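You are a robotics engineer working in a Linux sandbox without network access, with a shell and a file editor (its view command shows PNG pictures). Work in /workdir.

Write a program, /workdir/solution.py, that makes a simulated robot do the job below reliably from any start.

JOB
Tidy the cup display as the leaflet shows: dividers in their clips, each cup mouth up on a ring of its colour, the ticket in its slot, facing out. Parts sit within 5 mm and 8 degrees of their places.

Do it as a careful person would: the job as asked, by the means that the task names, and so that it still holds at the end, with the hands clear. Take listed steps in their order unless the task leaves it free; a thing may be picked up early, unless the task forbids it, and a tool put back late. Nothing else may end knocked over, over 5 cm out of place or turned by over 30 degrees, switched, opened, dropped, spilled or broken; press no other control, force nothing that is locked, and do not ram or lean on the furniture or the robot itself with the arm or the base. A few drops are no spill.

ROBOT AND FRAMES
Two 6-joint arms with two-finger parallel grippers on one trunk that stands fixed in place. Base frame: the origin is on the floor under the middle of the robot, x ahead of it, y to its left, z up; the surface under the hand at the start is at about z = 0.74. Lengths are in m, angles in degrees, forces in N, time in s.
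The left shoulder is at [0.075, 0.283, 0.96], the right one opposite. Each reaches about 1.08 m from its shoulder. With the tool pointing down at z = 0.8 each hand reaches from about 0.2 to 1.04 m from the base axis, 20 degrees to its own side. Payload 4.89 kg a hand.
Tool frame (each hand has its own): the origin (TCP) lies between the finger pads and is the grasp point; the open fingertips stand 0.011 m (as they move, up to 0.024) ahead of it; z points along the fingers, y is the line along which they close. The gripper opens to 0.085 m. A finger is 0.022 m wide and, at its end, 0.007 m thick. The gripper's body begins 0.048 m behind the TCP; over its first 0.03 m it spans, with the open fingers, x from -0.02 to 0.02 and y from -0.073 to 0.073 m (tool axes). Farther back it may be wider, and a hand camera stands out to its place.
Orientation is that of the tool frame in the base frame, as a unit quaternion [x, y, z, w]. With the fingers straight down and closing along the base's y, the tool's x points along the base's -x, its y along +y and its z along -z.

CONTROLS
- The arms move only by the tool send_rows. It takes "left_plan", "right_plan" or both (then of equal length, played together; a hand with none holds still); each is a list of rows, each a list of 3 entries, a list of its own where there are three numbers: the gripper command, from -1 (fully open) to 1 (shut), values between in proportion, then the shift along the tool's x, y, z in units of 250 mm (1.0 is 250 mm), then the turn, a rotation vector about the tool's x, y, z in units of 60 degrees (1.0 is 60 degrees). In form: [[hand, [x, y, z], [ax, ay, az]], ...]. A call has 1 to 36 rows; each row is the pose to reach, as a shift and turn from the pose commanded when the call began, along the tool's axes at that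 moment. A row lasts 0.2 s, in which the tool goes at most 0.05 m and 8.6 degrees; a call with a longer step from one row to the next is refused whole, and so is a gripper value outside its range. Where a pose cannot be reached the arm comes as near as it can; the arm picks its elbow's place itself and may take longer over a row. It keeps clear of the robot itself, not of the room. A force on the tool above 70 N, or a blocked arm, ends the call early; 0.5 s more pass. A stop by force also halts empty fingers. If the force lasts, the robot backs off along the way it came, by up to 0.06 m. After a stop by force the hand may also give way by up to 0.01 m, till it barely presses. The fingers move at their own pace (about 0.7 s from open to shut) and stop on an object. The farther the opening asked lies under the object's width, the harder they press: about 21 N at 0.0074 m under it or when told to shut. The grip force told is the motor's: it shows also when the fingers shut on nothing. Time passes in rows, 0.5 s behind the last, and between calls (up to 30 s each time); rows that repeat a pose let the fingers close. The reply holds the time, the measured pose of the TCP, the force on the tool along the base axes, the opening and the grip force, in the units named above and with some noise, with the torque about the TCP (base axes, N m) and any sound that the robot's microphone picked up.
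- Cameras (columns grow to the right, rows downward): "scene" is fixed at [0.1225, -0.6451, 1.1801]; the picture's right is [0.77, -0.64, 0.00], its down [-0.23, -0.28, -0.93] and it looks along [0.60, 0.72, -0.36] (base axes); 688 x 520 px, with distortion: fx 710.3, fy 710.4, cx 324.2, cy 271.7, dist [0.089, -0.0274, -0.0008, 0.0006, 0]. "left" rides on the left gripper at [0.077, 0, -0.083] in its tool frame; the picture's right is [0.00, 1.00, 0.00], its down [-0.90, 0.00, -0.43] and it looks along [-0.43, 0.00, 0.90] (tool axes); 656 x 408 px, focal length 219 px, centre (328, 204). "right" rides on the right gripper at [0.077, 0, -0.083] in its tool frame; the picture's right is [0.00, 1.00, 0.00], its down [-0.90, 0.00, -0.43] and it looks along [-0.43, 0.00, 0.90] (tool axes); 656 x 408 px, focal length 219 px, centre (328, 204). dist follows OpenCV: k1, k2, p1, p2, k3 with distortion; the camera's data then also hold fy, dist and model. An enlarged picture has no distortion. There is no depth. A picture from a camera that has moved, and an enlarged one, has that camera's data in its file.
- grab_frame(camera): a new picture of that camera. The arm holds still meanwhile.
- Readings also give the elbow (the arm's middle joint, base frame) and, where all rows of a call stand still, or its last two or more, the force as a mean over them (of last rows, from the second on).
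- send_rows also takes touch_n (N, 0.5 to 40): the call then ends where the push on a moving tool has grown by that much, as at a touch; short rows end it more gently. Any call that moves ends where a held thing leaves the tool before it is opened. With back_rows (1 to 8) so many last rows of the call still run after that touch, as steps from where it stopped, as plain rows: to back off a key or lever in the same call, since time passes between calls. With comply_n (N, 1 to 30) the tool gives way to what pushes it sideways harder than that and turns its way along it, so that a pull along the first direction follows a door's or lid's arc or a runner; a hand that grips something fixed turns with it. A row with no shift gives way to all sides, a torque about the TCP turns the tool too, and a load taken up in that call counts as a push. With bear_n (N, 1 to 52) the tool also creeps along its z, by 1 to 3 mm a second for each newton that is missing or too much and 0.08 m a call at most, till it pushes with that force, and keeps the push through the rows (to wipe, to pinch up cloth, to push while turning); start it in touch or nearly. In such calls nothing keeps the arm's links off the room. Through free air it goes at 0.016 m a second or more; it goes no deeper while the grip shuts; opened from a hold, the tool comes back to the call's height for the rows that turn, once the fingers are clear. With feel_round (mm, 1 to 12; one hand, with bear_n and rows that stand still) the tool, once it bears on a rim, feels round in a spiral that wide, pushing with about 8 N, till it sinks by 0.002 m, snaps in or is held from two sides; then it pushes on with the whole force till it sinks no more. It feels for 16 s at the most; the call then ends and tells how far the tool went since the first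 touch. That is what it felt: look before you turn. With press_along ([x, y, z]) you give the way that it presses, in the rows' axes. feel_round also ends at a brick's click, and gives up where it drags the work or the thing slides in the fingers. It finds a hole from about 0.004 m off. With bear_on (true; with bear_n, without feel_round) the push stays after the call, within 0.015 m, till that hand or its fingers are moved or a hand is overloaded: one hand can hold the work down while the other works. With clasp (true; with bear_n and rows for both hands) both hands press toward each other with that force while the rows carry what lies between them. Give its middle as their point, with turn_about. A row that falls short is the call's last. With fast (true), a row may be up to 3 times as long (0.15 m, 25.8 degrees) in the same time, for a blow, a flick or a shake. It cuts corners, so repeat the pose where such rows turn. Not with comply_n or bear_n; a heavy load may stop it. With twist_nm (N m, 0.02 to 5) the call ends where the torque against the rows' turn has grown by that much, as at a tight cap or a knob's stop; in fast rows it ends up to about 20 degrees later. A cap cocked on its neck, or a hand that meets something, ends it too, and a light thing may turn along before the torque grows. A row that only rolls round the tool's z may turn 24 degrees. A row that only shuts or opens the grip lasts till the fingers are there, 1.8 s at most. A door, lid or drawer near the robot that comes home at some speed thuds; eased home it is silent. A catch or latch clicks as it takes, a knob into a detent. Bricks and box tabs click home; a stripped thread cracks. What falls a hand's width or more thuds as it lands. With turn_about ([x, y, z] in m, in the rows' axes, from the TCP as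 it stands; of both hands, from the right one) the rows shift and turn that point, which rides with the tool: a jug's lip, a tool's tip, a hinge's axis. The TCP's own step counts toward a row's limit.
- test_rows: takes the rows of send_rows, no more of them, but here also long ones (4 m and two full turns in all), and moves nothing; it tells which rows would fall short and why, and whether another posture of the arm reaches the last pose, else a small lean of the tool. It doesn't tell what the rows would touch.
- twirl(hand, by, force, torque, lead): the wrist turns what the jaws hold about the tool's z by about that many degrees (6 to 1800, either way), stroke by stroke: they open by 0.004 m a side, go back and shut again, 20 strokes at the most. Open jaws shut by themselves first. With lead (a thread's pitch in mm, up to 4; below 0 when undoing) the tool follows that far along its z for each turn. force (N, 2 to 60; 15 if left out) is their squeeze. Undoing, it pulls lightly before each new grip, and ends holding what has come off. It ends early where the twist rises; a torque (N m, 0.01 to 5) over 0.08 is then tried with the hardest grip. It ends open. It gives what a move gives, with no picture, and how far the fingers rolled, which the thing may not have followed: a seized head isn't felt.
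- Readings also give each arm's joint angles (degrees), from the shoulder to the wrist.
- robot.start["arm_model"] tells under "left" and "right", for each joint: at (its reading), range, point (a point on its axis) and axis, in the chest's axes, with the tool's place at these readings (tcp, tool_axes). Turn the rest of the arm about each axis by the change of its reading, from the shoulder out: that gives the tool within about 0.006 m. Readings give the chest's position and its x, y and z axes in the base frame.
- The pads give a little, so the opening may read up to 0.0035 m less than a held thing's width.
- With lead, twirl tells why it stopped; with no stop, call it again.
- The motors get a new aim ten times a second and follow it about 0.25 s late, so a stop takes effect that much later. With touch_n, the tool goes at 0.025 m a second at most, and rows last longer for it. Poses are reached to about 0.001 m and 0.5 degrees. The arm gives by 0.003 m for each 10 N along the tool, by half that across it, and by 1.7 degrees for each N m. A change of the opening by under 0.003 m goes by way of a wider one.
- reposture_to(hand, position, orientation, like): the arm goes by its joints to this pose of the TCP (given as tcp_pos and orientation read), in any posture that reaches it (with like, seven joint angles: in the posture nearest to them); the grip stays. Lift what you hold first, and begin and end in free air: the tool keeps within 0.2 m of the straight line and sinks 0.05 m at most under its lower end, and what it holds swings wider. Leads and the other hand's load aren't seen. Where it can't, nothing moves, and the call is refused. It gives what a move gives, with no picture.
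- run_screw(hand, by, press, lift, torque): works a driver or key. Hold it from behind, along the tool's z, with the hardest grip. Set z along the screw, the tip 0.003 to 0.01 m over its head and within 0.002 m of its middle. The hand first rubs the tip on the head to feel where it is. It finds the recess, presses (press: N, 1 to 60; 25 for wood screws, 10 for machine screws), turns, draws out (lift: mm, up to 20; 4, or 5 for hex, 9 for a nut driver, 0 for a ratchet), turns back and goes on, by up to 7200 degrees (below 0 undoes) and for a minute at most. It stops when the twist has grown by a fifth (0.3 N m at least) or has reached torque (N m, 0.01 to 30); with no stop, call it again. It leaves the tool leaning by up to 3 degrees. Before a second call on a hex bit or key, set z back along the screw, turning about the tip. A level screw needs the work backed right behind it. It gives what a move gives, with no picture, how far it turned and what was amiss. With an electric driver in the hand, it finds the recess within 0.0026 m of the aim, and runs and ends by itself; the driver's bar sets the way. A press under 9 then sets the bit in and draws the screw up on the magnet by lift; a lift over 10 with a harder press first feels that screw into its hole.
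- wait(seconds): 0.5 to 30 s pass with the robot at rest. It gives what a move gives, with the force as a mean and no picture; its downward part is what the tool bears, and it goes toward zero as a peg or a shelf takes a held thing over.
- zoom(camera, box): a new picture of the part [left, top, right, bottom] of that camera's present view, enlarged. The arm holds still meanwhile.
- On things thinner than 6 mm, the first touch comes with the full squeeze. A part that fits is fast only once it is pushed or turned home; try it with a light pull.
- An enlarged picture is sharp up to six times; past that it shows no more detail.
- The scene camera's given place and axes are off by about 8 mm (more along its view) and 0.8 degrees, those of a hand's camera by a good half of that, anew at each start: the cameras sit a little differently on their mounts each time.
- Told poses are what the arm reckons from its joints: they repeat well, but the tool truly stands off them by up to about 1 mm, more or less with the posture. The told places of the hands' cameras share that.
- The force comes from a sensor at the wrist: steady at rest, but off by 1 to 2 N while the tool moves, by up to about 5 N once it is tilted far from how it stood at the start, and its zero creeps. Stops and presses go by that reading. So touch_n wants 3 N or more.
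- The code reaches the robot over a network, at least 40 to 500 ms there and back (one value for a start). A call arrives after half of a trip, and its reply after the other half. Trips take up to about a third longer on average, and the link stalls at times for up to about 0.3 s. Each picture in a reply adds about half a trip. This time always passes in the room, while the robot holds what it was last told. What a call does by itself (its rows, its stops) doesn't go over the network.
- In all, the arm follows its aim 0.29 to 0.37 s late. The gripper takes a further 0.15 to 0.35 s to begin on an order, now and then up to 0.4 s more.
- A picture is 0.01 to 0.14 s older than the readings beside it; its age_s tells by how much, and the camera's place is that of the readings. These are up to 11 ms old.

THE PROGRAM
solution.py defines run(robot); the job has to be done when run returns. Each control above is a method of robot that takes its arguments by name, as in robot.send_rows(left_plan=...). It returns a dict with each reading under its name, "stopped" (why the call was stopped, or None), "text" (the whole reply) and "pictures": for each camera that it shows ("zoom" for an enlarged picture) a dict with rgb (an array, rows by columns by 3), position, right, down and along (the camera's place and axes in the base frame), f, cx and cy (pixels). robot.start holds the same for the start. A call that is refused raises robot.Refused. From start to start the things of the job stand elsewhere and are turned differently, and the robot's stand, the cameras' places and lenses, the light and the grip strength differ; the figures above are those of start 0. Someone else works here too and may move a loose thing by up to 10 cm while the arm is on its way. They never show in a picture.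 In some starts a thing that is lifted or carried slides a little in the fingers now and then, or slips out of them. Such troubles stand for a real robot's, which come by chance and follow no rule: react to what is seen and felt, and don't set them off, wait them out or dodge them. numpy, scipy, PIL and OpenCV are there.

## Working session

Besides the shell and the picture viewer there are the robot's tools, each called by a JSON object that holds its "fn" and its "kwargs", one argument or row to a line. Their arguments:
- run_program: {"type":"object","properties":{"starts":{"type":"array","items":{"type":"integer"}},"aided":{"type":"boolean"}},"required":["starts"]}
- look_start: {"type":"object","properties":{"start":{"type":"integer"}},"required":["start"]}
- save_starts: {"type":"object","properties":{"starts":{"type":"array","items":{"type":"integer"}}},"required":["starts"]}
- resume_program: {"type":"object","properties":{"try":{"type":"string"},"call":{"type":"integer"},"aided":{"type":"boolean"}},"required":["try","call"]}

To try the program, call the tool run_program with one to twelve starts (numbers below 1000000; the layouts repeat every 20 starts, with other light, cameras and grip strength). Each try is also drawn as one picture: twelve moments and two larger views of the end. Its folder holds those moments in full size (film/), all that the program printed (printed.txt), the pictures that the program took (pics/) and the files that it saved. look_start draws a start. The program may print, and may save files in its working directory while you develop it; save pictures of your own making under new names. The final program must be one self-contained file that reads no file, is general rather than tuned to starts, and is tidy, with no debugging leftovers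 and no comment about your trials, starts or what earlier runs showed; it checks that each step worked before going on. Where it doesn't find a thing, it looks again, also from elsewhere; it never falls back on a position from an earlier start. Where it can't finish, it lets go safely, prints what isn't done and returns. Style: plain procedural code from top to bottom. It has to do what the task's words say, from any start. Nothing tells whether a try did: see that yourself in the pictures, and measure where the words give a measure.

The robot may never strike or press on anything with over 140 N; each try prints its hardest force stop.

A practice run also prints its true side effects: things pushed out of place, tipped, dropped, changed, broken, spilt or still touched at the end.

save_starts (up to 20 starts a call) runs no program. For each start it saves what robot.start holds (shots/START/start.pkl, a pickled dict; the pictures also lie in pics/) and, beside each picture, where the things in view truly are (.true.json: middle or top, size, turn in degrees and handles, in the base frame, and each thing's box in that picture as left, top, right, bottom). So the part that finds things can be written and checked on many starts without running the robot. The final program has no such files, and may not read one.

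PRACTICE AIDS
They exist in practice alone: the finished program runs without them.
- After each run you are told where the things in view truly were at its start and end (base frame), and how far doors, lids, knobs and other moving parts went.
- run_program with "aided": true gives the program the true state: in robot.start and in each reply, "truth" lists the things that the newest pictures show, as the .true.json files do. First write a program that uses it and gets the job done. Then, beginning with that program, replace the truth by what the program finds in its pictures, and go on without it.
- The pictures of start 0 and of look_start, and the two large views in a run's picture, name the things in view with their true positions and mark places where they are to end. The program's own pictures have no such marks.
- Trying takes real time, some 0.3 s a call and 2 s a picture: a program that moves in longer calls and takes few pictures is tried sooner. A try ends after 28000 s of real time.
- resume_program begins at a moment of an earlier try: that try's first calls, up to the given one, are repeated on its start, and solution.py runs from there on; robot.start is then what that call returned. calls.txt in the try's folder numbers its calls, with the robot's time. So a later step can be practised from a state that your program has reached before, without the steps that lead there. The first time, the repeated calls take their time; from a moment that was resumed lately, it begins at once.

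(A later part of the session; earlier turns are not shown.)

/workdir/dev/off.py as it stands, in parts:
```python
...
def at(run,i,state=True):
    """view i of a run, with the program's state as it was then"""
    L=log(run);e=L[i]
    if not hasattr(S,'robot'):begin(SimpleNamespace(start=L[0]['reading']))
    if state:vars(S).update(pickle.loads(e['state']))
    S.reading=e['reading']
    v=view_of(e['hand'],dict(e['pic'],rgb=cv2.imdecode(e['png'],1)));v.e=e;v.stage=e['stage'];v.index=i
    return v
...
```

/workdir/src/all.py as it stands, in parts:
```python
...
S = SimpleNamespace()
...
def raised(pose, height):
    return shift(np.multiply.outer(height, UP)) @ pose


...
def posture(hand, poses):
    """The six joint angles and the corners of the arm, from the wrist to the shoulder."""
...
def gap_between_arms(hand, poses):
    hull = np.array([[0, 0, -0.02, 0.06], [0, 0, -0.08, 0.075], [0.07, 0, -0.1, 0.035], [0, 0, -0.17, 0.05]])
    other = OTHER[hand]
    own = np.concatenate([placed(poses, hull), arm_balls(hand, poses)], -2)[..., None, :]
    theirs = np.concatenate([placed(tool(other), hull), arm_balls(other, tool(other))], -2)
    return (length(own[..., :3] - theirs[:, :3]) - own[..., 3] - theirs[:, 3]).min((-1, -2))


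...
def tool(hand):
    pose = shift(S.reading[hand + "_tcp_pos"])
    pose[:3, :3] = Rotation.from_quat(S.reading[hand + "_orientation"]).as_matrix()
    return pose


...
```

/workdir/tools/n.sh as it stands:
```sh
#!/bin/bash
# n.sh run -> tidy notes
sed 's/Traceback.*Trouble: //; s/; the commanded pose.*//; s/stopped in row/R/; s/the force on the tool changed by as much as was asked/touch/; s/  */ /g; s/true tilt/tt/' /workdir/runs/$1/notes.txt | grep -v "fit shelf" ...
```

View /workdir/view/z.png

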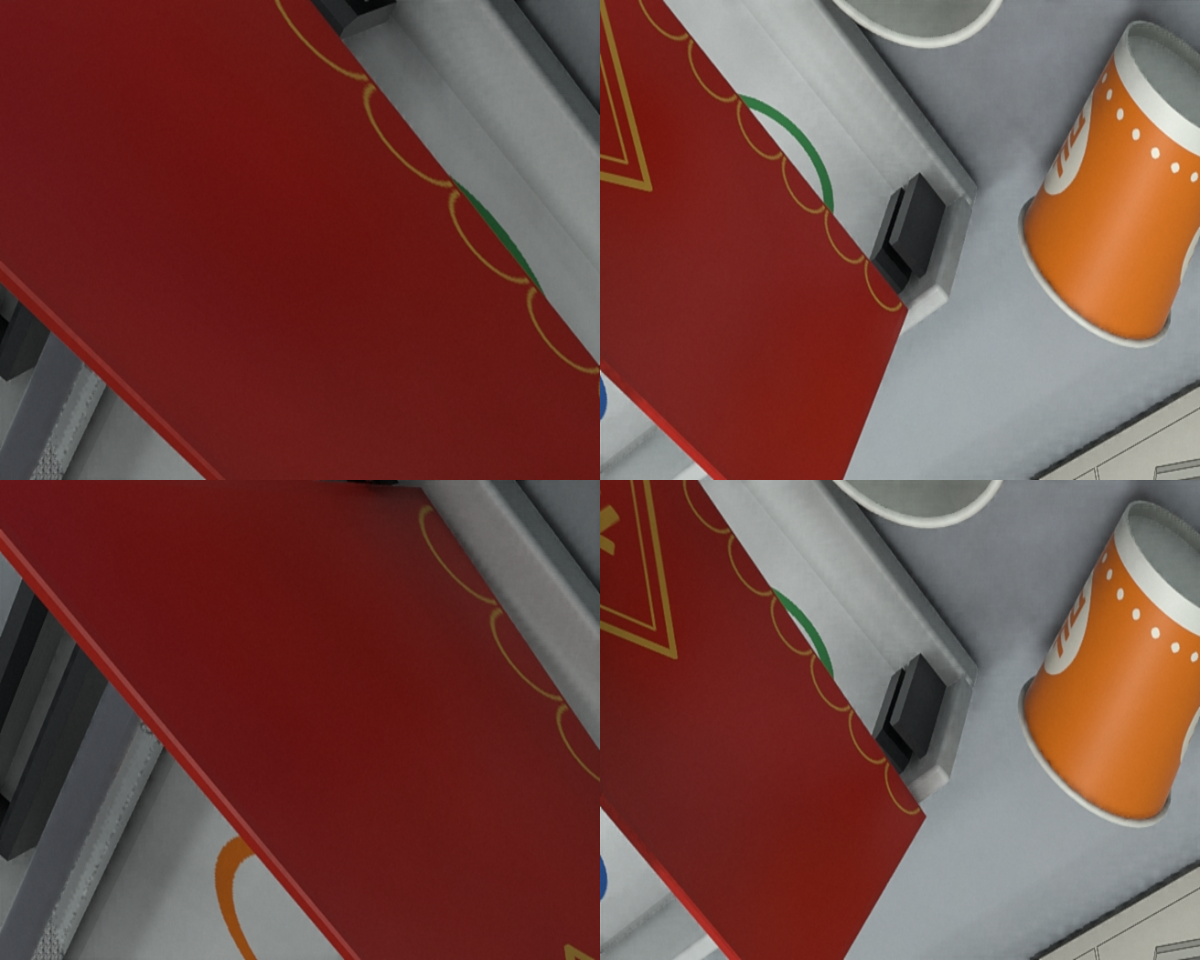

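```bash
cd /workdir; grep -h "out of reach" runs/020_*/notes.txt | cut -c1-230; cd dev; cat > t_x.py <<'E'
from off import *
v=at('020_start13',26);p=S.holding
put=p.goal@p.hold
print([round(float(gap_between_arms('right',raised(put,h))),3) for h in (0.07,0.046,0.02,0.006,0)]);print(tool('left'),tool('right'))
print(posture('left',tool('left'))[1],posture('right',put)[1])
E
python3 t_x.py; cd ..; for s in 5 6 7 9 10 13 15 18 19; do echo -n "$s: "; tools/n.sh 020_start$s 200 | awk '/TAKE (div|tick)/{printf " %s:",$6;on=1} /TAKE [a-z]* cup/{on=0} on&&/touch/{printf "t"} on&&/letgo/{printf "."} END{print ""}'; done; for s in 5 13 15 19; do tools/n.sh 020_start$s 160 | grep -v "STOCK" | grep -B5 "TROUBLE the [a-z]* cup" | grep -v "fit "; done; grep -h "under [-1-9]\|under 0\." runs/020*/notes.txt | awk '{print $NF}' | sort -n | uniq -c | tr '\n' ' '
```

```text
[c58 v26 t140]    !! None ['right hand out of reach, approached as far as the arm can: row 2 (row 2: the arm would meet the other arm; short by 0.006 m and 0.0 degrees)']
[c63 v28 t146]    !! None ['right hand out of reach, approached as far as the arm can: row 2 (row 2: the arm would meet the other arm; short by 0.005 m and 0.0 degrees)']
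[c68 v30 t153]    !! stopped in row 2 (right hand): the force on the tool changed by as much as was asked; the commanded pose now lies on the row's line, as far along as the tool got ['right hand out of reach, approached as far as
[c78 v34 t165]    !! stopped in row 2 (right hand): the force on the tool changed by as much as was asked; the commanded pose now lies on the row's line, as far along as the tool got ['right hand out of reach, approached as far as
[c86 v38 t174]    !! stopped in row 2 (right hand): the force on the tool changed by as much as was asked; the commanded pose now lies on the row's line, as far along as the tool got ['right hand out of reach, approached as far as
[c58 v26 t140]    !! None ['right hand out of reach, approached as far as the arm can: row 2 (row 2: the arm would meet the other arm; short by 0.003 m and 0.0 degrees)']
[0.035, 0.021, 0.002, -0.008, -0.012]
[[ 0.341  0.802  0.491  0.625]
 [ 0.872 -0.465  0.154  0.035]
 [ 0.351  0.376 -0.858  0.93 ]
 [ 0.     0.     0.     1.   ]] [[-0.078 -0.997  0.001  0.78 ]
 [-0.997  0.078 -0.001  0.055]
 [ 0.001 -0.001 -1.     0.878]
 [ 0.     0.     0.     1.   ]]
[[ 0.506 -0.003  1.138]
 [ 0.427  0.045  1.101]
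 [ 0.495  0.16   1.101]
 [ 0.227  0.32   1.338]
 [ 0.159  0.205  1.338]
 [-0.009  0.305  0.96 ]] [[ 0.78   0.054  1.075]
 [ 0.689  0.013  1.075]
 [ 0.744 -0.109  1.075]
 [ 0.398 -0.267  1.168]
 [ 0.342 -0.145  1.168]
 [ 0.005 -0.298  0.96 ]]
5:  divider:t. divider:t. ticket:t.
6:  divider:. divider:. ticket:t.
7:  divider:. divider:t. ticket:t.
9:  divider:ttttttttt. divider:tt. divider:t. ticket:t.
10:  divider:t. divider:t. ticket:t.
13:  divider:tttttt. divider:t. divider:t. ticket:t.
15:  divider:. divider:. ticket:t.
18:  divider:t. divider:tt. ticket:t.
19:  divider:t. divider:. ticket:t.
[c96 v37 t248] letgo 0.0044 33.2 [-0.3 -0.3 3. ] [-0.5 0.3 0.2]
[c99 v38 t252] done at [712.6 149.9 783.8] tilt 0.0 | err [ 0.6 -0.1 0.8] tt 0 yaw 144.0 [-1. 0.7 0. ]
[c99 v38 t252] == TAKE blue cup right lean 6 final 1 goal [0.71 0.015 0.784] tilt 0 score -0.0 at [ 543.1 -112.6 771.8] tilt 0.0 | err [0.1 0.4 0.8] tt 0 yaw -1
[c106 v39 t272] TROUBLE the blue cup has left the fingers | 
[c213 v82 t417] done at [597.4 2.6 783.4] tilt 0.0 | err [-0.6 0.6 0.4] tt 0 yaw -16.0 [-0.3 1.3 0. ]
[c213 v82 t417] == TAKE orange cup left lean 6 final 1 goal [ 0.665 -0.004 0.783] tilt 0 score -0.0 at [528.4 385.9 771.4] tilt 0.0 | err [-0.6 -0.1 0.4] tt 0 y
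[c219 v83 t429] gripped 0.0047 26.3 under 0
[c221 v83 t430] !! R 13 (left hand): the held thing left the tool
[c221 v83 t434] TROUBLE the orange cup has left the fingers | 
--
[c316 v105 t610] == TAKE blue cup left lean 60 final 0 goal [0.436 0.139 0.771] tilt 0 score -5.0 at [456. 146.1 764.9] tilt 83.0 | err [-1. -0.9 -0.1] tt 83 ya
[c337 v106 t643] gripped 0.0515 0.6 under -0.5
[c342 v107 t652] letgo 0.0512 0.1 [-0.4 1. -0.3] [-0. -0.7 0.7]
[c345 v108 t655] TROUBLE the blue cup did not stay as it was set down | 
[c151 v47 t305] done at [800. 388.6 771.6] tilt 0.0 | err [-1. -0.4 0.6] tt 0 yaw -180.0 [-1.4 -1.1 0. ]
[c151 v47 t305] == TAKE green cup left lean 6 final 1 goal [0.673 0.061 0.784] tilt 0 score -0.0 at [800. 388.6 771.6] tilt 0.0 | err [-1. -0.4 0.6] tt 0 yaw -1
[c157 v48 t317] gripped 0.0048 25.2 under 0
[c159 v48 t318] !! R 11 (left hand): the held thing left the tool
[c159 v48 t321] TROUBLE the green cup has left the fingers | 
[c388 v79 t795] letgo 0.0528 0.3 [-0.3 -0.5 2.6] [-0.1 0.1 -0.7]
[c391 v80 t799] done at [ 736. -159.9 771.9] tilt 0.0 | err [-0. -0.9 0.9] tt 0 yaw -150.0 [0.4 0.1 0. ]
[c391 v80 t799] == TAKE orange cup right lean 6 final 1 goal [0.663 0.026 0.784] tilt 0 score -0.1 at [ 736. -159.9 771.9] tilt 0.0 | err [-0. -0.9 0.9] tt 0 ya
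[c397 v81 t814] TROUBLE the orange cup has left the fingers | 
      4 -2.5      43 -1.5      16 -0.5 
```

```bash
cd /workdir; ls; wc -l src/*.py; cat tools/build.sh; cat src/p1_core.py
```

```text
__pycache__
dev
pics
runs
shots
solution.py
src
src_013
start0
tools
view
  1442 src/all.py
   325 src/p1_core.py
   402 src/p2_vision.py
   235 src/p3_plan.py
   480 src/p4_job.py
  2884 total
#!/bin/bash
# build.sh [extra files] -> solution.py
cd /workdir; cat src/p1_core.py src/p2_vision.py src/p3_plan.py src/p4_job.py > src/all.py; cat src/all.py "$@" > solution.py; python3 -m py_compile solution.py && wc -l solution.py
"""Tidies the cup display: dividers into their clips, cups onto their rings, ticket into its slot.

Everything is found with the hands' cameras. Poses are 4 x 4 matrices, lengths are in m and
angles in degrees.
"""
from itertools import product
from types import SimpleNamespace

import cv2
import numpy as np
from scipy import ndimage
from scipy.optimize import least_squares, minimize
from scipy.spatial.transform import Rotation

# The robot.
SIDE = {"left": 1, "right": -1}
OTHER = {"left": "right", "right": "left"}
ARM_BASE = np.array([0.06, 0.42, 0.96])
UPPER_ARM, FOREARM, WRIST_ASIDE, WRIST_AHEAD, HAND_LENGTH = 0.425, 0.392, 0.134, 0.1, 0.242
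JOINT_RANGE = np.array([[-100, 100], [-70, 100], [14, 155], [-40, 220], [22, 158], [-168, 168]])
TRUNK_FRONT = 0.23
OPEN, FINGER_WIDTH = 0.085, 0.022
CAMERA = np.array([[0, -0.9026, -0.4305, 0.077], [1, 0, 0, 0], [0, -0.4305, 0.9026, -0.083], [0, 0, 0, 1]])

# The shelf, from its middle ring: x toward its back wall, y to the left, z up from its floor.
FLOOR = 0.012
RINGS = np.array([[x, y, 0] for x in (0.067, 0, -0.067) for y in (0.067, -0.067, 0)])
RING_RADII = (0.0216, 0.0250)
CLIP_Y = 0.1105
SLOT_X, SLOT_DEPTH = -0.122, 0.010
SHELF_PARTS = [([-0.131, -0.125, -FLOOR], [0.1115, 0.125, 0]),
               ([-0.112, -0.125, 0], [-0.107, 0.125, 0.018]),
               ([0.1065, -0.125, 0], [0.1115, 0.125, 0.040]),
               ([-0.129, -0.038, 0], [-0.116, 0.038, 0.010])]

# The parts, from their middles. A cup's z points to its mouth, a plate's y across its faces.
CUP_HALF, CUP_FOOT, CUP_RIM, CUP_SLOPE = 0.0315, 0.0208, 0.0285, 5.7
CUP_PRINT = (-0.025, 0.029)
CUP_LYING = (83, 0.025)
PLATE_HALF = {"divider": np.array([0.105, 0.0015, 0.045]), "ticket": np.array([0.035, 0.002, 0.021])}
RACK_FLOOR = 0.006
LEAFLET_WIDTH, LEAFLET_LENGTH = 0.42, 0.31
HUES = {"red": (0, 15), "orange": (27, 12), "green": (130, 40), "blue": (220, 28)}
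CUP_COLOURS = ("green", "orange", "blue")

UP = np.array([0, 0, 1.0])
TOOL_DOWN = np.diag([-1.0, 1, -1, 1])

S = SimpleNamespace()


class Trouble(Exception):
    """A step did not go as planned."""


# ---------------------------------------------------------------- poses

def shift(offset):
    offset = np.asarray(offset, float)
    pose = np.tile(np.eye(4), offset.shape[:-1] + (1, 1))
    pose[..., :3, 3] = offset
    return pose


def turn(vector):
    vector = np.asarray(vector, float)
    pose = np.tile(np.eye(4), vector.shape[:-1] + (1, 1))
    matrices = Rotation.from_rotvec(vector.reshape(-1, 3), degrees=True).as_matrix()
    pose[..., :3, :3] = matrices.reshape(vector.shape + (3,))
    return pose


def about(axis, angle):
    return turn(np.multiply.outer(angle, np.eye(3)["xyz".index(axis)]))


def raised(pose, height):
    return shift(np.multiply.outer(height, UP)) @ pose


def inverse(pose):
    return np.linalg.inv(pose)


def rotation_of(pose):
    return Rotation.from_matrix(pose[..., :3, :3]).as_rotvec(degrees=True)


def carried(pose, points):
    return points @ np.swapaxes(pose[..., :3, :3], -1, -2) + pose[..., None, :3, 3]


def length(vectors):
    return np.sqrt((np.asarray(vectors) ** 2).sum(-1))


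def unit(vectors):
    return vectors / (length(vectors)[..., None] + 1e-12)


def heading(vectors):
    return np.degrees(np.arctan2(vectors[..., 1], vectors[..., 0]))


def toward(angle):
    angle = np.radians(angle)
    return np.stack([np.cos(angle), np.sin(angle), np.zeros_like(angle)], -1)


def tilt(pose):
    return np.degrees(np.arccos(np.clip(pose[..., 2, 2], -1, 1)))


def wrapped(angle):
    return (angle + 180) % 360 - 180


def grid(*axes):
    return np.stack(np.meshgrid(*axes, indexing="ij"), -1).astype(float)


def tool_pose(values):
    """A tool pose from x, y, z, its lean about the base's x and y, and its spin."""
    values = np.asarray(values, float)
    return shift(values[..., :3]) @ turn(values[..., 3:] * [1, 1, 0]) @ about("z", values[..., 5]) @ TOOL_DOWN


def tool_values(pose):
    upright = pose @ TOOL_DOWN
    lean = unit(np.cross(UP, upright[:3, 2])) * tilt(upright)
    return np.r_[pose[:3, 3], lean[:2], heading((turn(-lean) @ upright)[:3, 0])]


# ---------------------------------------------------------------- the arms and the room they need

def posture(hand, poses):
    """The six joint angles and the corners of the arm, from the wrist to the shoulder."""
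    side = SIDE[hand]
    base = ARM_BASE * [1, side, 1]
    tool_x, tool_z = poses[..., :3, 0], poses[..., :3, 2]
    wrist = poses[..., :3, 3] - HAND_LENGTH * tool_z
    out = np.maximum(length((wrist - base)[..., :2]), WRIST_ASIDE + 0.01)
    swing = heading(wrist - base) + side * np.degrees(np.arcsin(WRIST_ASIDE / out))
    ahead, aside = toward(swing), toward(swing + 90)
    axis = unit(np.cross(tool_z, aside))
    knuckle = wrist - WRIST_AHEAD * axis
    far, high = ((knuckle - base) * ahead).sum(-1), knuckle[..., 2] - base[2]
    bend = np.arccos(np.clip((far ** 2 + high ** 2 - UPPER_ARM ** 2 - FOREARM ** 2) / (2 * UPPER_ARM * FOREARM), -1, 1))
    lift = np.arctan2(far, high) - np.arctan2(FOREARM * np.sin(bend), UPPER_ARM + FOREARM * np.cos(bend))
    pitch = np.arctan2(-axis[..., 2], (axis * ahead).sum(-1))
    yaw = np.arccos(np.clip((tool_z * aside).sum(-1), -1, 1))
    roll = np.arctan2((np.cross(axis, tool_x) * tool_z).sum(-1), -(tool_x * axis).sum(-1))
    angles = np.degrees(np.stack([-np.radians(swing), lift, bend, lift + bend - pitch, yaw, roll], -1))
    elbow = base + UPPER_ARM * (np.sin(lift)[..., None] * ahead + np.cos(lift)[..., None] * UP)
    inward = -side * WRIST_ASIDE * aside
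    corners = [wrist, knuckle, knuckle - inward, elbow, elbow + inward, base + inward]
    return angles, np.stack(corners, -2)


def reaches(hand, poses, spare=0):
    angles, corners = posture(hand, poses)
    in_range = ((angles > JOINT_RANGE[:, 0] + spare) & (angles < JOINT_RANGE[:, 1] - spare)).all(-1)
    return in_range & (corners[..., :2, 0].min(-1) > TRUNK_FRONT)


def finger_tip(width):
    return np.sqrt(0.0575 ** 2 - (width / 2 - 0.006) ** 2) - 0.0332


def gripper_balls(width):
    """Balls (x, y, z, radius) in the tool frame that fill the gripper."""
    half, tip = width / 2, finger_tip(width)
    knob = np.array([half + 0.026, tip - 0.051])
    elbow = np.array([np.interp(width, [0, 0.05, OPEN], [0.057, 0.064, 0.065]), -0.063 - 0.28 * width])
    pivot = np.array([half + 0.005, tip - 0.046])
    finger = [[x, half + 0.0035, tip - z, 0.0037] for x in (-0.0078, 0, 0.0078) for z in np.linspace(0.0035, 0.034, 5)]
    finger += [[x, half + 0.0085, tip - z, 0.0044] for x in (-0.0035, 0.0035) for z in np.linspace(0.011, 0.039, 4)]
    for x in (-1, 1):
        finger += [[x * 0.0075, *point, 0.0068] for point in np.linspace(knob, elbow, 4)]
        finger += [[x * 0.006, *(knob + pivot) / 2, 0.007]]
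        finger += [[x * 0.0125, *point, 0.0075] for point in np.linspace(pivot, [0.012, -0.078], 4)]
    finger += [[0, 0.012, -0.068, 0.021], [0, 0.03, -0.085, 0.02]]
    body = [[0, 0, -z, 0.043] for z in np.linspace(0.125, 0.2, 4)]
    body += [[-0.04, 0, -0.095, 0.021], [-0.04, 0, -0.115, 0.021], [0.081, 0, -0.099, 0.021], [0.055, 0, -0.114, 0.016]]
    return np.vstack([finger, np.array(finger) * [1, -1, 1, 1], body])


def placed(poses, balls):
    centres = carried(poses, balls[:, :3])
    return np.concatenate([centres, np.broadcast_to(balls[:, 3:], centres.shape[:-1] + (1,))], -1)


def arm_balls(hand, poses):
    corners = posture(hand, poses)[1]
    balls = []
    for link, shares, radius in ((0, (-0.1, 0.45), 0.06), (1, (-0.1, 0.45), 0.06), (2, np.linspace(0, 1, 8), 0.06),
                                 (4, np.linspace(0, 1, 6), 0.075)):
        start, end = corners[..., link, None, :], corners[..., link + 1, None, :]
        centres = start + np.array(shares)[:, None] * (end - start)
        balls.append(np.concatenate([centres, np.full(centres.shape[:-1] + (1,), radius)], -1))
    return np.concatenate(balls, -2)


def robot_balls(hand, poses, width):
    return np.concatenate([placed(poses, gripper_balls(width)), arm_balls(hand, poses)], -2)


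def cup_radius(height):
    return CUP_FOOT + (height + CUP_HALF) * np.tan(np.radians(CUP_SLOPE))


def thing_balls(thing):
    """Balls in the thing's own frame that fill it."""
    if thing.kind == "cup":
        return np.array([[*(toward(angle) * (cup_radius(z) - 0.003) + z * UP), 0.004]
                         for z in (-0.0275, 0, 0.0275) for angle in range(0, 360, 30)])
    x, y, z = PLATE_HALF[thing.kind]
    spots = grid(np.linspace(y - x, x - y, int(x * 200)), [0], [y - z, 0, z - y]).reshape(-1, 3)
    return np.c_[spots, np.full(len(spots), y)]


def solid_box(pose, low, high):
    low, high = np.array(low), np.array(high)
    return SimpleNamespace(pose=pose @ shift((low + high) / 2), half=(high - low) / 2, cup=False)


def solid_of(thing):
    cup = thing.kind == "cup"
    half = np.array([CUP_RIM, CUP_RIM, CUP_HALF]) if cup else PLATE_HALF[thing.kind]
    return SimpleNamespace(pose=thing.pose, half=half, cup=cup)


def distance_to(solid, points):
    local = (points - solid.pose[:3, 3]) @ solid.pose[:3, :3]
    if solid.cup:
        wall = cup_radius(np.clip(local[..., 2], -CUP_HALF, CUP_HALF)) + 0.001
        beyond = np.stack([length(local[..., :2]) - wall, abs(local[..., 2]) - CUP_HALF], -1)
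    else:
        beyond = abs(local) - solid.half
    return length(np.maximum(beyond, 0)) + np.minimum(beyond.max(-1), 0)


def clearance(balls, solids, enough=0.05):
    """The least gap between each set of balls and the solids, counted up to enough."""
    flat = balls.reshape(-1, 4)
    gaps = np.full(len(flat), enough)
    bottom = flat[:, 2] - flat[:, 3]
    for solid in solids:
        extent = abs(solid.pose[:3, :3]) @ solid.half + enough
        near = np.flatnonzero(bottom < solid.pose[2, 3] + extent[2])
        for axis in (0, 1):
            near = near[abs(flat[near, axis] - solid.pose[axis, 3]) < extent[axis] + flat[near, 3]]
        gaps[near] = np.minimum(gaps[near], distance_to(solid, flat[near, :3]) - flat[near, 3])
    return gaps.reshape(balls.shape[:-1]).min(-1)


def gap_between_arms(hand, poses):
    hull = np.array([[0, 0, -0.02, 0.06], [0, 0, -0.08, 0.075], [0.07, 0, -0.1, 0.035], [0, 0, -0.17, 0.05]])
    other = OTHER[hand]
    own = np.concatenate([placed(poses, hull), arm_balls(hand, poses)], -2)[..., None, :]
    theirs = np.concatenate([placed(tool(other), hull), arm_balls(other, tool(other))], -2)
    return (length(own[..., :3] - theirs[:, :3]) - own[..., 3] - theirs[:, 3]).min((-1, -2))


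# ---------------------------------------------------------------- readings and moves

def tool(hand):
    pose = shift(S.reading[hand + "_tcp_pos"])
    pose[:3, :3] = Rotation.from_quat(S.reading[hand + "_orientation"]).as_matrix()
    return pose


def opening(hand):
    return S.reading[hand + "_gripper_width"]


def squeeze(hand):
    return S.reading[hand + "_gripper_force"]


def wrist_force(hand):
    return np.array(S.reading[hand + "_wrist_force"])


def send(hand, poses, **options):
    """One call through the poses. Returns why it was stopped, or None."""
    steps = inverse(tool(hand)) @ np.array(poses)
    command = float(np.clip(1 - 2 * S.width[hand] / OPEN, -1, 1))
    rows = [[command, (step[:3, 3] / 0.25).tolist(), (rotation_of(step) / 60).tolist()] for step in steps]
    S.reading = S.robot.send_rows(**{hand + "_plan": rows}, **options)
    return S.reading["stopped"]


def follow(hand, path, step=0.04, **options):
    """Takes the tool in straight legs through the poses. Returns why it was stopped, or None."""
    rows = [tool(hand)]
    for goal in path:
        start = rows[-1]
        leg = inverse(start) @ goal
        count = int(max(length(leg[:3, 3]) / step, length(rotation_of(leg)) / 7.5)) + 1
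        shares = np.arange(1, count + 1)[:, None] / count
        rows.extend(start @ shift(shares * leg[:3, 3]) @ turn(shares * rotation_of(leg)))
    rows = np.array(rows[1:])
    while len(rows):
        within = length(rotation_of(inverse(tool(hand)) @ rows[:34])) < 150
        count = int(np.cumprod(within).sum())
        stopped = send(hand, rows[:count], **options)
        if stopped:
            return stopped
        miss = inverse(tool(hand)) @ rows[count - 1]
        if length(miss[:3, 3]) > 0.009 or length(rotation_of(miss)) > 2:
            return "the arm fell short"
        rows = rows[count:]
    return None


def move(hand, *path, **options):
    stopped = follow(hand, path, **options)
    if stopped:
        raise Trouble(f"a move of the {hand} hand ended early ({stopped})")


def set_fingers(hand, width):
    S.width[hand] = width
    send(hand, [tool(hand)] * 2)
```

```bash
cd /workdir; cat src/p2_vision.py
```

```text
# ---------------------------------------------------------------- pictures

def camera(view):
    return view.tool @ CAMERA @ S.mount[view.hand]


def project(view, points):
    """The pixels of points, and how far ahead of the camera they lie."""
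    pose = camera(view)
    local = (points - pose[:3, 3]) @ pose[:3, :3]
    depth = np.maximum(local[..., 2], 1e-3)
    return local[..., :2] / depth[..., None] * view.f + view.centre, depth


def pixel(image, pixels):
    rows, columns = image.shape
    return image[np.clip(pixels[..., 1] + 0.5, 0, rows - 1).astype(int),
                 np.clip(pixels[..., 0] + 0.5, 0, columns - 1).astype(int)]


def view_of(hand, picture):
    """A picture as maps of light and of each colour, with the part that the robot leaves free."""
    axes = np.array([picture["right"], picture["down"], picture["along"]]).T
    pose = tool(hand)
    pose[:3, :3] = Rotation.from_matrix(axes @ CAMERA[:3, :3].T).as_matrix()
    view = SimpleNamespace(hand=hand, tool=pose, f=picture["f"], centre=np.array([picture["cx"], picture["cy"]]) - 0.5)
    rgb = cv2.GaussianBlur(picture["rgb"].astype(np.float32) + 1, (0, 0), 0.6)
    free = np.ones(rgb.shape[:2], np.uint8)
    balls = np.vstack([placed(pose, gripper_balls(opening(hand))[:-4]),
                       robot_balls(OTHER[hand], tool(OTHER[hand]), opening(OTHER[hand]))])
    for centre, depth, radius in zip(*project(view, balls[:, :3]), balls[:, 3]):
        if depth > radius + 0.015 and length(centre - view.centre) < 2.5 * view.f:
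            cv2.circle(free, tuple(centre.round().astype(int).tolist()), int((radius + 0.002) / depth * view.f), 0, -1)
    beside = cv2.erode(free, np.ones((61, 61))) == 0
    black = cv2.dilate(np.uint8(beside & (rgb.max(2) < 0.25 * np.percentile(rgb, 80))), np.ones((5, 5)))
    view.free = np.pad(((free > 0) & (black == 0))[3:-3, 3:-3], 3)
    if hand not in S.white:
        plain = rgb[view.free & (rgb.min(2) > 0.7 * rgb.max(2))]
        S.white[hand] = np.median(plain[plain[:, 1] > np.median(plain[:, 1])], axis=0)
    rgb = rgb / S.white[hand]
    hue, saturation, value = cv2.split(cv2.cvtColor(rgb, cv2.COLOR_RGB2HSV))
    view.maps, view.shows = {"light": np.log(rgb.mean(2) + 0.05) * 0.6, "dark": -rgb.min(2)}, {}
    for colour, (middle, spread) in HUES.items():
        match = np.clip((spread - abs(wrapped(hue - middle))) / 5 + 0.5, 0, 1)
        view.maps[colour] = match * saturation * value
        view.shows[colour] = np.uint8((match > 0.5) & (saturation > 0.35) & (value > 0.1))
    return view


def look(hand):
    return view_of(hand, S.robot.grab_frame(camera=hand)["pictures"][hand])


def in_sight(view, points, solids=()):
    """Which points lie in the free part of the picture with none of the solids before them."""
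    clear = pixel(view.free, project(view, points)[0])
    for solid in solids:
        eye = (camera(view)[:3, 3] - solid.pose[:3, 3]) @ solid.pose[:3, :3]
        rays = (points - solid.pose[:3, 3]) @ solid.pose[:3, :3] - eye + 1e-9
        near, far = (-solid.half - eye) / rays, (solid.half - eye) / rays
        enter, leave = np.minimum(near, far).max(-1), np.maximum(near, far).min(-1)
        clear = clear & ~((enter < leave) & (enter < 0.995) & (leave > 0))
    return clear


# ---------------------------------------------------------------- fitting outlines to edges

def cup_outline(cup, eye):
    """Edges as (map, points, their direction, the side on which the map is lower)."""
    edges = []
    off_axis, cone = length(eye[:2]), cup_radius(eye[2])
    if off_axis - cone > 0.15 * length(eye):
        span = np.degrees(np.arccos(np.clip(cone / off_axis, -1, 1)))
        heights = np.linspace(-0.02, 0.022, 8)
        for side in (-1, 1):
            out = toward(heading(eye) + side * span)
            edges.append((cup.colour, np.outer(cup_radius(heights), out) + np.outer(heights, UP), UP + 0.1 * out, out))
        out = toward(heading(eye) + np.linspace(-0.75, 0.75, 10) * span)
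        overhang = 0.0012 * np.clip(eye[2] / off_axis, 0, 2)
        for height, side in ((CUP_PRINT[0], -1), (CUP_PRINT[1] - overhang, 1)):
            edges.append((cup.colour, out * cup_radius(height) + height * UP, np.cross(UP, out), side * UP))
    if eye[2] - CUP_HALF > 0.35 * length(eye):
        out = toward(np.arange(0, 360, 6))
        edges.append(("light", out * (CUP_RIM - 0.0023) + (CUP_HALF - 0.0008) * UP, np.cross(UP, out), -out))
    return edges


def plate_outline(plate, eye):
    half, axes, edges = PLATE_HALF[plate.kind], np.eye(3), []
    for (a, b), sign_a, sign_b in product(((0, 1), (0, 2), (1, 2)), (-1, 1), (-1, 1)):
        if (sign_a * eye[a] > half[a]) != (sign_b * eye[b] > half[b]):
            along, out = axes[3 - a - b], sign_a * axes[a] + sign_b * axes[b]
            shares = np.linspace(-0.85, 0.85, int(np.clip(along @ half * 800, 2, 20)))
            edges.append(("red", (out + np.outer(shares, along)) * half, along, out))
    return edges


def shelf_outline(shelf, eye):
    out = toward(np.arange(0, 360, 15))
    return [("dark", ring + out * radius, np.cross(UP, out), side * out)
            for ring in RINGS for radius, side in zip(RING_RADII, (-1, 1))]


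def find_edges(view, thing, reach, solids):
    """Seeks the thing's outline within reach of where it is expected.

    Gives the outline's points in the thing's frame, for each the normal of the plane through the
    camera and the edge found, in the camera's frame, and whether an edge was there at all.
    """
    outline = {"cup": cup_outline, "shelf": shelf_outline}.get(thing.kind, plate_outline)
    found = [np.zeros((0, 7))]
    for name, points, along, out in outline(thing, (inverse(thing.pose) @ camera(view))[:3, 3]):
        pixels, depth = project(view, carried(thing.pose, points))
        tangent = unit(project(view, carried(thing.pose, points + 1e-4 * along))[0] - pixels)
        normal = tangent[:, ::-1] * [1, -1]
        normal *= np.sign(((project(view, carried(thing.pose, points + 1e-4 * out))[0] - pixels) * normal).sum(1))[:, None]
        span = float(np.clip(reach * view.f / np.median(depth), 2, 40))
        offsets = np.arange(-int(2 * span) - 2, int(2 * span) + 3) / 2
        spots = pixels[:, None] + normal[:, None] * offsets[:, None]
        profile = sum(ndimage.map_coordinates(view.maps[name], (spots + side * tangent[:, None]).T[::-1], order=1).T
                      for side in (-1, 0, 1)) / 3
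        drop = -ndimage.gaussian_filter1d(profile, 1.2, axis=1, order=1, mode="nearest") * 2
        peaks = (drop[:, 1:-1] > drop[:, :-2]) & (drop[:, 1:-1] >= drop[:, 2:]) & pixel(view.free, spots[:, 1:-1])
        strength = drop[:, 1:-1] * peaks
        best = (strength * np.exp(-(offsets[1:-1] / span) ** 2)).argmax(1)
        before, peak, after = (drop[np.arange(len(best)), best + k] for k in range(3))
        offset = offsets[best + 1] + np.clip((after - before) / (4 * (2 * peak - before - after) + 1e-9), -0.25, 0.25)
        ray = np.c_[(pixels + normal * offset[:, None] - view.centre) / view.f, np.ones(len(best))]
        plane = unit(np.cross(ray, np.c_[tangent, np.zeros(len(best))]))
        there = strength[np.arange(len(best)), best] > 0.02
        found.append(np.c_[points, plane, there][in_sight(view, carried(thing.pose, points), solids)])
    found = np.vstack(found)
    return found[:, :3], found[:, 3:6], found[:, 6] > 0


def edge_misses(view, pose, points, planes):
    """How far the points lie off their edges, in units of what a picture can tell."""
    local = carried(inverse(camera(view)) @ pose, points)
    return (local * planes).sum(1) / np.hypot(0.0004, 0.5 * local[:, 2] / view.f)


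def nudge(values):
    return shift(values[:3]) @ turn(values[3:])


def fit(thing, views, play, solids=(), reaches=(0.009, 0.005, 0.0025), frame=None):
    """Moves the thing's outline onto the edges that the views show.

    play tells how far it may shift along and turn about the axes of the frame, which are the
    base's unless given. Returns the fitted thing, with the share of its outline that was seen.
    """
    thing = SimpleNamespace(**vars(thing))
    frame = shift(thing.pose[:3, 3]) if frame is None else frame
    start, free = inverse(frame) @ thing.pose, np.flatnonzero(play)
    scales = np.diag(play)[free]
    values = np.zeros(len(free))
    for reach in reaches:
        edges = [(view, *find_edges(view, thing, reach, solids)) for view in views]

        def misses(trial):
            pose = frame @ nudge(trial @ scales) @ start
            return np.concatenate([edge_misses(view, pose, points[there], planes[there])
                                   for view, points, planes, there in edges] + [trial])

        for _ in range(3 if len(free) else 0):
            now = misses(values)
            slopes = np.array([(misses(values + 1e-3 * axis) - now) / 1e-3 for axis in np.eye(len(free))])
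            weights = 1 / (1 + (now * 0.002 / reach) ** 2)
            weights[-len(free):] = 1
            values = values - np.linalg.solve(slopes * weights @ slopes.T, slopes * weights @ now)
        thing.pose = frame @ nudge(values @ scales) @ start
    hits = np.concatenate([there & (abs(edge_misses(view, thing.pose, points, planes)) < 2)
                           for view, points, planes, there in edges])
    thing.expected, thing.seen = len(hits), hits.sum() / max(len(hits), 15)
    return thing


# ---------------------------------------------------------------- finding the shelf

def plan_map(view, image, spots):
    """What an image shows at spots of the room, and whether they are in the free part of it."""
    pixels = project(view, spots)[0]
    return pixel(image, pixels), pixel(view.free, pixels)


def tally(views, masks, spots):
    """For each spot, in how many views it falls on the mask, and in how many on their free part."""
    counts = np.zeros((2,) + spots.shape[:-1], np.float32)
    for view, mask in zip(views, masks):
        shown, free = plan_map(view, mask, spots)
        counts += shown * free, free
    return counts


def search_shelf(view):
    """The shelf by its nine rings, but for which side is its front. None if they don't show."""
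    cell = 0.002
    spots = grid(np.arange(0.2, 1.15, cell), np.arange(-0.6, 0.6, cell), [S.table + FLOOR])[:, :, 0]
    radius = length(grid(np.arange(-15, 16), np.arange(-15, 16))) * cell
    ring = np.float32(np.exp(-((radius - np.mean(RING_RADII)) / 0.003) ** 2))
    shade, free = plan_map(view, view.maps["dark"], spots)
    likeness = np.pad(cv2.matchTemplate(shade, ring, cv2.TM_CCOEFF_NORMED), 15) * free
    likeness = cv2.dilate(likeness, np.ones((3, 3))) * 0.8 + 0.2 * likeness
    best = (0.72, None)
    for yaw in range(-45, 45, 2):
        steps = np.round(carried(about("z", yaw), RINGS)[:, :2] / cell).astype(int)
        total = sum(np.roll(likeness, -step, (0, 1)) for step in steps) / len(RINGS)
        if total.max() > best[0]:
            best = (total.max(), shift(spots[np.unravel_index(total.argmax(), total.shape)]) @ about("z", yaw))
    if best[1] is None:
        return None
    shelf = SimpleNamespace(kind="shelf", pose=best[1], likeness=best[0])
    return fit(shelf, [view], [0.01, 0.01, 0, 0, 0, 3], reaches=(0.006, 0.003))


def face_shelf(views):
    """Turns the shelf's frame by quarters till the ticket's dark holder lies at its front."""
    sides = S.shelf.pose @ about("z", np.arange(4) * 90)
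    holder = grid([SLOT_X - 0.003, SLOT_X + 0.003], np.linspace(-0.03, 0.03, 9), [SLOT_DEPTH]).reshape(-1, 3)
    shades = [plan_map(view, view.maps["dark"], carried(sides, holder)) for view in views]
    darkness = sum(((shade + 1) * free).sum(1) for shade, free in shades) / (sum(free.sum(1) for _, free in shades) + 1e-9)
    S.shelf.pose = sides[darkness.argmax()]


def ring_colours(views):
    circle = toward(np.arange(0, 360, 10)) * np.mean(RING_RADII)
    spots = carried(S.shelf.pose, RINGS[:, None] + circle)
    amounts = [sum(plan_map(view, view.maps[colour] * view.free, spots)[0].sum(1) for view in views) for colour in CUP_COLOURS]
    return [CUP_COLOURS[index] for index in np.argmax(amounts, axis=0)]


def calibrate(views):
    """Finds how the two cameras sit on their mounts, together with the shelf's pose."""
    start, values = S.shelf.pose, np.zeros(16)
    scales = np.array([0.01, 0.01, 0.005, 3] + 2 * [0.005, 0.005, 0.008, 0.7, 0.7, 0.7])

    def adopt(trial):
        real = trial * scales
        S.shelf.pose = start @ shift(real[:3]) @ about("z", real[3])
        S.mount = {"left": nudge(real[4:10]), "right": nudge(real[10:])}

    def misses(trial, edges):
        adopt(trial)
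        return np.concatenate([edge_misses(view, S.shelf.pose, points[there], planes[there])
                               for view, points, planes, there in edges] + [trial])

    for reach in (0.01, 0.008, 0.005, 0.003, 0.002):
        edges = [(view, *find_edges(view, S.shelf, reach, ())) for view in views]
        values = least_squares(misses, values, args=(edges,), loss="soft_l1", f_scale=reach * 300, max_nfev=12).x
        adopt(values)
    S.table = S.shelf.pose[2, 3] - FLOOR
    return np.median(abs(misses(values, edges)))


def shelf_solids():
    return [solid_box(S.shelf.pose, low, high) for low, high in SHELF_PARTS]


# ---------------------------------------------------------------- finding the leaflet

def find_leaflet(views):
    """The leaning plane behind the shelf on which the pictures of all views agree, as a frame at its foot."""
    prints = [cv2.GaussianBlur(view.maps["light"], (0, 0), 2) - cv2.GaussianBlur(view.maps["light"], (0, 0), 6) for view in views]
    x, y = S.shelf.pose[:2, 3]
    sheet = grid([0], np.arange(-0.42, 0.42, 0.005), np.arange(0.08, LEAFLET_LENGTH, 0.005))[0]

    def frame(values):
        return shift([values[0] / 100, y, S.table]) @ about("z", values[1]) @ about("y", values[2])

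    def agreement(values):
        shades, free = np.array([plan_map(view, image, carried(frame(values), sheet)) for view, image in zip(views, prints)]).swapaxes(0, 1)
        shades = np.clip(shades, -0.05, 0.05) * free
        columns = (shades.sum(0) ** 2 - (shades ** 2).sum(0)).sum(1) / ((free.sum(0) ** 2).sum(1) + 50)
        return np.convolve(columns, np.ones(round(LEAFLET_WIDTH / 0.005)), "same")

    foot = max(np.arange(x * 100 + 10, x * 100 + 40, 0.7), key=lambda foot: agreement([foot, 0, 30]).max())
    simplex = np.array([foot, 0, 30]) + np.vstack([np.zeros(3), np.diag([0.5, 2, 2])])
    values = minimize(lambda trial: -agreement(trial).max(), simplex[0], method="Nelder-Mead",
                      options={"initial_simplex": simplex, "maxfev": 60}).x
    middle = sheet[agreement(values).argmax(), 0, 1]
    return frame(values) @ shift([0, middle, 0])


# ---------------------------------------------------------------- finding the dividers and the ticket

def search_plates(kind, views, obstacles):
    """Thin red plates of this kind that stand in the rack, the best first."""
    cell, half = 0.002, PLATE_HALF[kind]
    top = S.table + RACK_FLOOR + 2 * half[2]
    spots = grid(np.arange(0.3, 1.05, cell), np.arange(-0.7, 0.7, cell), [top - 0.006, top + 0.008])
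    shown, free = tally(views, [cv2.dilate(view.shows["red"], np.ones((3, 3))) for view in views], spots)
    red = np.float32(0.5 ** (free - shown) * (free > 1))
    reach = int(half[0] / cell) + 10
    offsets = grid(np.arange(-reach, reach + 1), np.arange(-reach, reach + 1), [0])[:, :, 0] * cell
    best, best_yaw, plates = np.zeros(spots.shape[:2]), np.zeros(spots.shape[:2]), []
    for yaw in range(-90, 90, 3):
        along, across = abs(offsets @ toward(yaw)), abs(offsets @ toward(yaw + 90))
        line = (along < half[0]) & (across < 0.0015)
        flanks = (along < half[0]) & (abs(across - 0.011) < 0.0015)
        ends = (abs(along - half[0] - 0.01) < 0.007) & (across < 0.0015)
        kernel = line / line.sum() - flanks / flanks.sum() - 0.5 * ends / ends.sum()
        score = cv2.filter2D(red[..., 0], -1, kernel) - cv2.filter2D(red[..., 1], -1, line / line.sum())
        best, best_yaw = np.maximum(best, score), np.where(score > best, yaw, best_yaw)
    while best.max() > 0.2 and len(plates) < 3:
        index = np.unravel_index(best.argmax(), best.shape)
        pose = shift([*spots[index][0, :2], top - half[2]]) @ about("z", best_yaw[index])
        plates.append(SimpleNamespace(kind=kind, pose=pose))
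        local = abs(carried(inverse(pose), spots[:, :, 0]))
        best[(local[..., 0] < 2 * half[0]) & (local[..., 1] < 0.025)] = 0
    return [fit(plate, views, [0.01, 0.01, 0.0001, 0.5, 0.1, 3],
                obstacles + rack_under(plate) + [solid_of(other) for other in plates if other is not plate]) for plate in plates]


def rack_under(plate):
    half = PLATE_HALF[plate.kind]
    foot = shift([*plate.pose[:2, 3], S.table]) @ about("z", heading(plate.pose[:3, 0]))
    return [solid_box(foot, [-half[0] - beyond, -wide, 0], [half[0] + beyond, wide, high])
            for beyond, wide, high in ((0.002, 0.0048, 0.026), (0.02, 0.024, RACK_FLOOR))]


# ---------------------------------------------------------------- finding the cups

def resting_poses(floor):
    """A cup upright, upside down, and lying every way round, over the origin."""
    lying = raised(about("z", np.arange(0, 360, 20)) @ about("y", CUP_LYING[0]), CUP_LYING[1])
    return raised(np.concatenate([raised(about("y", [0, 180]), CUP_HALF), lying]), floor)


def cup_likeness(colour, poses, views):
    """How well cups at the poses explain the colour: 1 if it is all over their walls and nowhere beside."""
    out = toward(np.arange(0, 360, 36))
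    wall = np.vstack([out * cup_radius(z) + z * UP for z in (-0.019, 0.002, 0.022)])
    normals = np.vstack([out] * 3)
    halo = wall + 0.007 * normals
    ends = np.vstack([out[::2] * 0.65 * cup_radius(z) + z * UP for z in (-0.034, 0.034)])
    points = carried(poses, np.vstack([wall, halo, ends]))
    sums = np.zeros((2, 2, len(poses)))
    for view in views:
        eye = np.einsum("ni,nij->nj", camera(view)[:3, 3] - poses[:, :3, 3], poses[:, :3, :3])
        facing = unit(eye) @ (normals - 0.1 * UP).T
        weights = np.c_[np.maximum(facing, 0), 0.5 * (abs(facing) < 0.4), unit(eye)[:, 2:] * np.sign(ends[:, 2]) > -0.1]
        pixels = project(view, points)[0]
        others = sum(view.shows[name] for name in HUES if name != colour)
        weights = weights * pixel(view.free & (others < 0.5), pixels) * (0.3 / length(eye))[:, None] ** 2
        shown = pixel(view.shows[colour], pixels) * weights
        for part, columns in enumerate((slice(len(wall)), slice(len(wall), None))):
            sums[part] += shown[:, columns].sum(1), weights[:, columns].sum(1)
    return sums[0, 0] / (sums[0, 1] + 3) - sums[1, 0] / (sums[1, 1] + 3)


def floor_under(spots):
    local = carried(inverse(S.shelf.pose), np.asarray(spots))
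    low, high = SHELF_PARTS[0]
    return S.table + FLOOR * ((local[..., :2] > low[:2]) & (local[..., :2] < high[:2])).all(-1)


def fit_cup(cup, views, obstacles=(), **options):
    """Fits a cup that rests as it did before."""
    upright = abs(cup.pose[2, 2]) > 0.95
    return fit(cup, views, [0.01, 0.01, 0, 0, 0, 0 if upright else 15], obstacles, **options)


def settle_cup(cup, views, obstacles):
    """Fits a cup in any pose, and takes it as at rest on its floor if it very nearly is."""
    cup = fit_cup(cup, views, obstacles, reaches=(0.012, 0.008))
    free = fit(cup, views, [0.01, 0.01, 0.005, 10, 10, 10], obstacles)
    x, y, z = free.pose[:3, 3]
    rests = resting_poses(floor_under([[x, y, z]])[0])[:3]
    rests = shift([x, y, 0]) @ about("z", heading(free.pose[:3, 2])) @ rests
    rest = rests[abs(tilt(rests) - tilt(free.pose)).argmin()]
    if abs(tilt(rest) - tilt(free.pose)) > 7 or abs(rest[2, 3] - z) > 0.004:
        free.pose = shift([x, y, z]) @ about("z", heading(free.pose[:3, 2])) @ about("y", tilt(free.pose))
        return free
    free.pose = rest
    return fit_cup(free, views, obstacles, reaches=(0.004, 0.0025))


def search_cups(colour, views, count, known):
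    """Up to count cups of this colour besides the known things."""
    spots = grid(np.arange(0.25, 1.12, 0.009), np.arange(-0.6, 0.7, 0.009), [S.table + 0.022]).reshape(-1, 3)
    blobs = [cv2.dilate(cv2.erode(view.shows[colour], np.ones((3, 3))), np.ones((9, 9))) for view in views]
    shown, free = tally(views, blobs, spots)
    spots = spots[shown > 0.25 * free + 0.3]
    poses = (shift(np.c_[spots[:, :2], floor_under(spots)])[:, None] @ resting_poses(0)).reshape(-1, 4, 4)
    scores = np.concatenate([cup_likeness(colour, poses[first:first + 4000], views) for first in range(0, len(poses) + 1, 4000)])
    cups = []
    obstacles = shelf_solids() + [solid_of(thing) for thing in known]
    for thing in known:
        scores[distance_to(solid_of(thing), poses[:, :3, 3]) < 0.012] = 0
    while len(cups) < count and scores.max(initial=0) > 0.25:
        near = length(poses[:, :3, 3] - poses[scores.argmax(), :3, 3]) < 0.04
        best = poses[scores.argmax()]
        askew = poses[(scores * near * (abs(poses[:, :3, 2] @ best[:3, 2]) < 0.6)).argmax()]
        flipped = poses[(scores * near * (poses[:, :3, 2] @ best[:3, 2] < -0.85)).argmax()]
        fits = [settle_cup(SimpleNamespace(kind="cup", colour=colour, pose=pose), views, obstacles) for pose in (best, askew, flipped)]
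        cup = max(fits, key=lambda cup: cup.seen + cup_likeness(colour, cup.pose[None], views)[0])
        scores[near] = 0
        if cup.seen > 0.45 and all(length(cup.pose[:3, 3] - other.pose[:3, 3]) > 0.03 for other in cups):
            cups.append(cup)
    return cups
```

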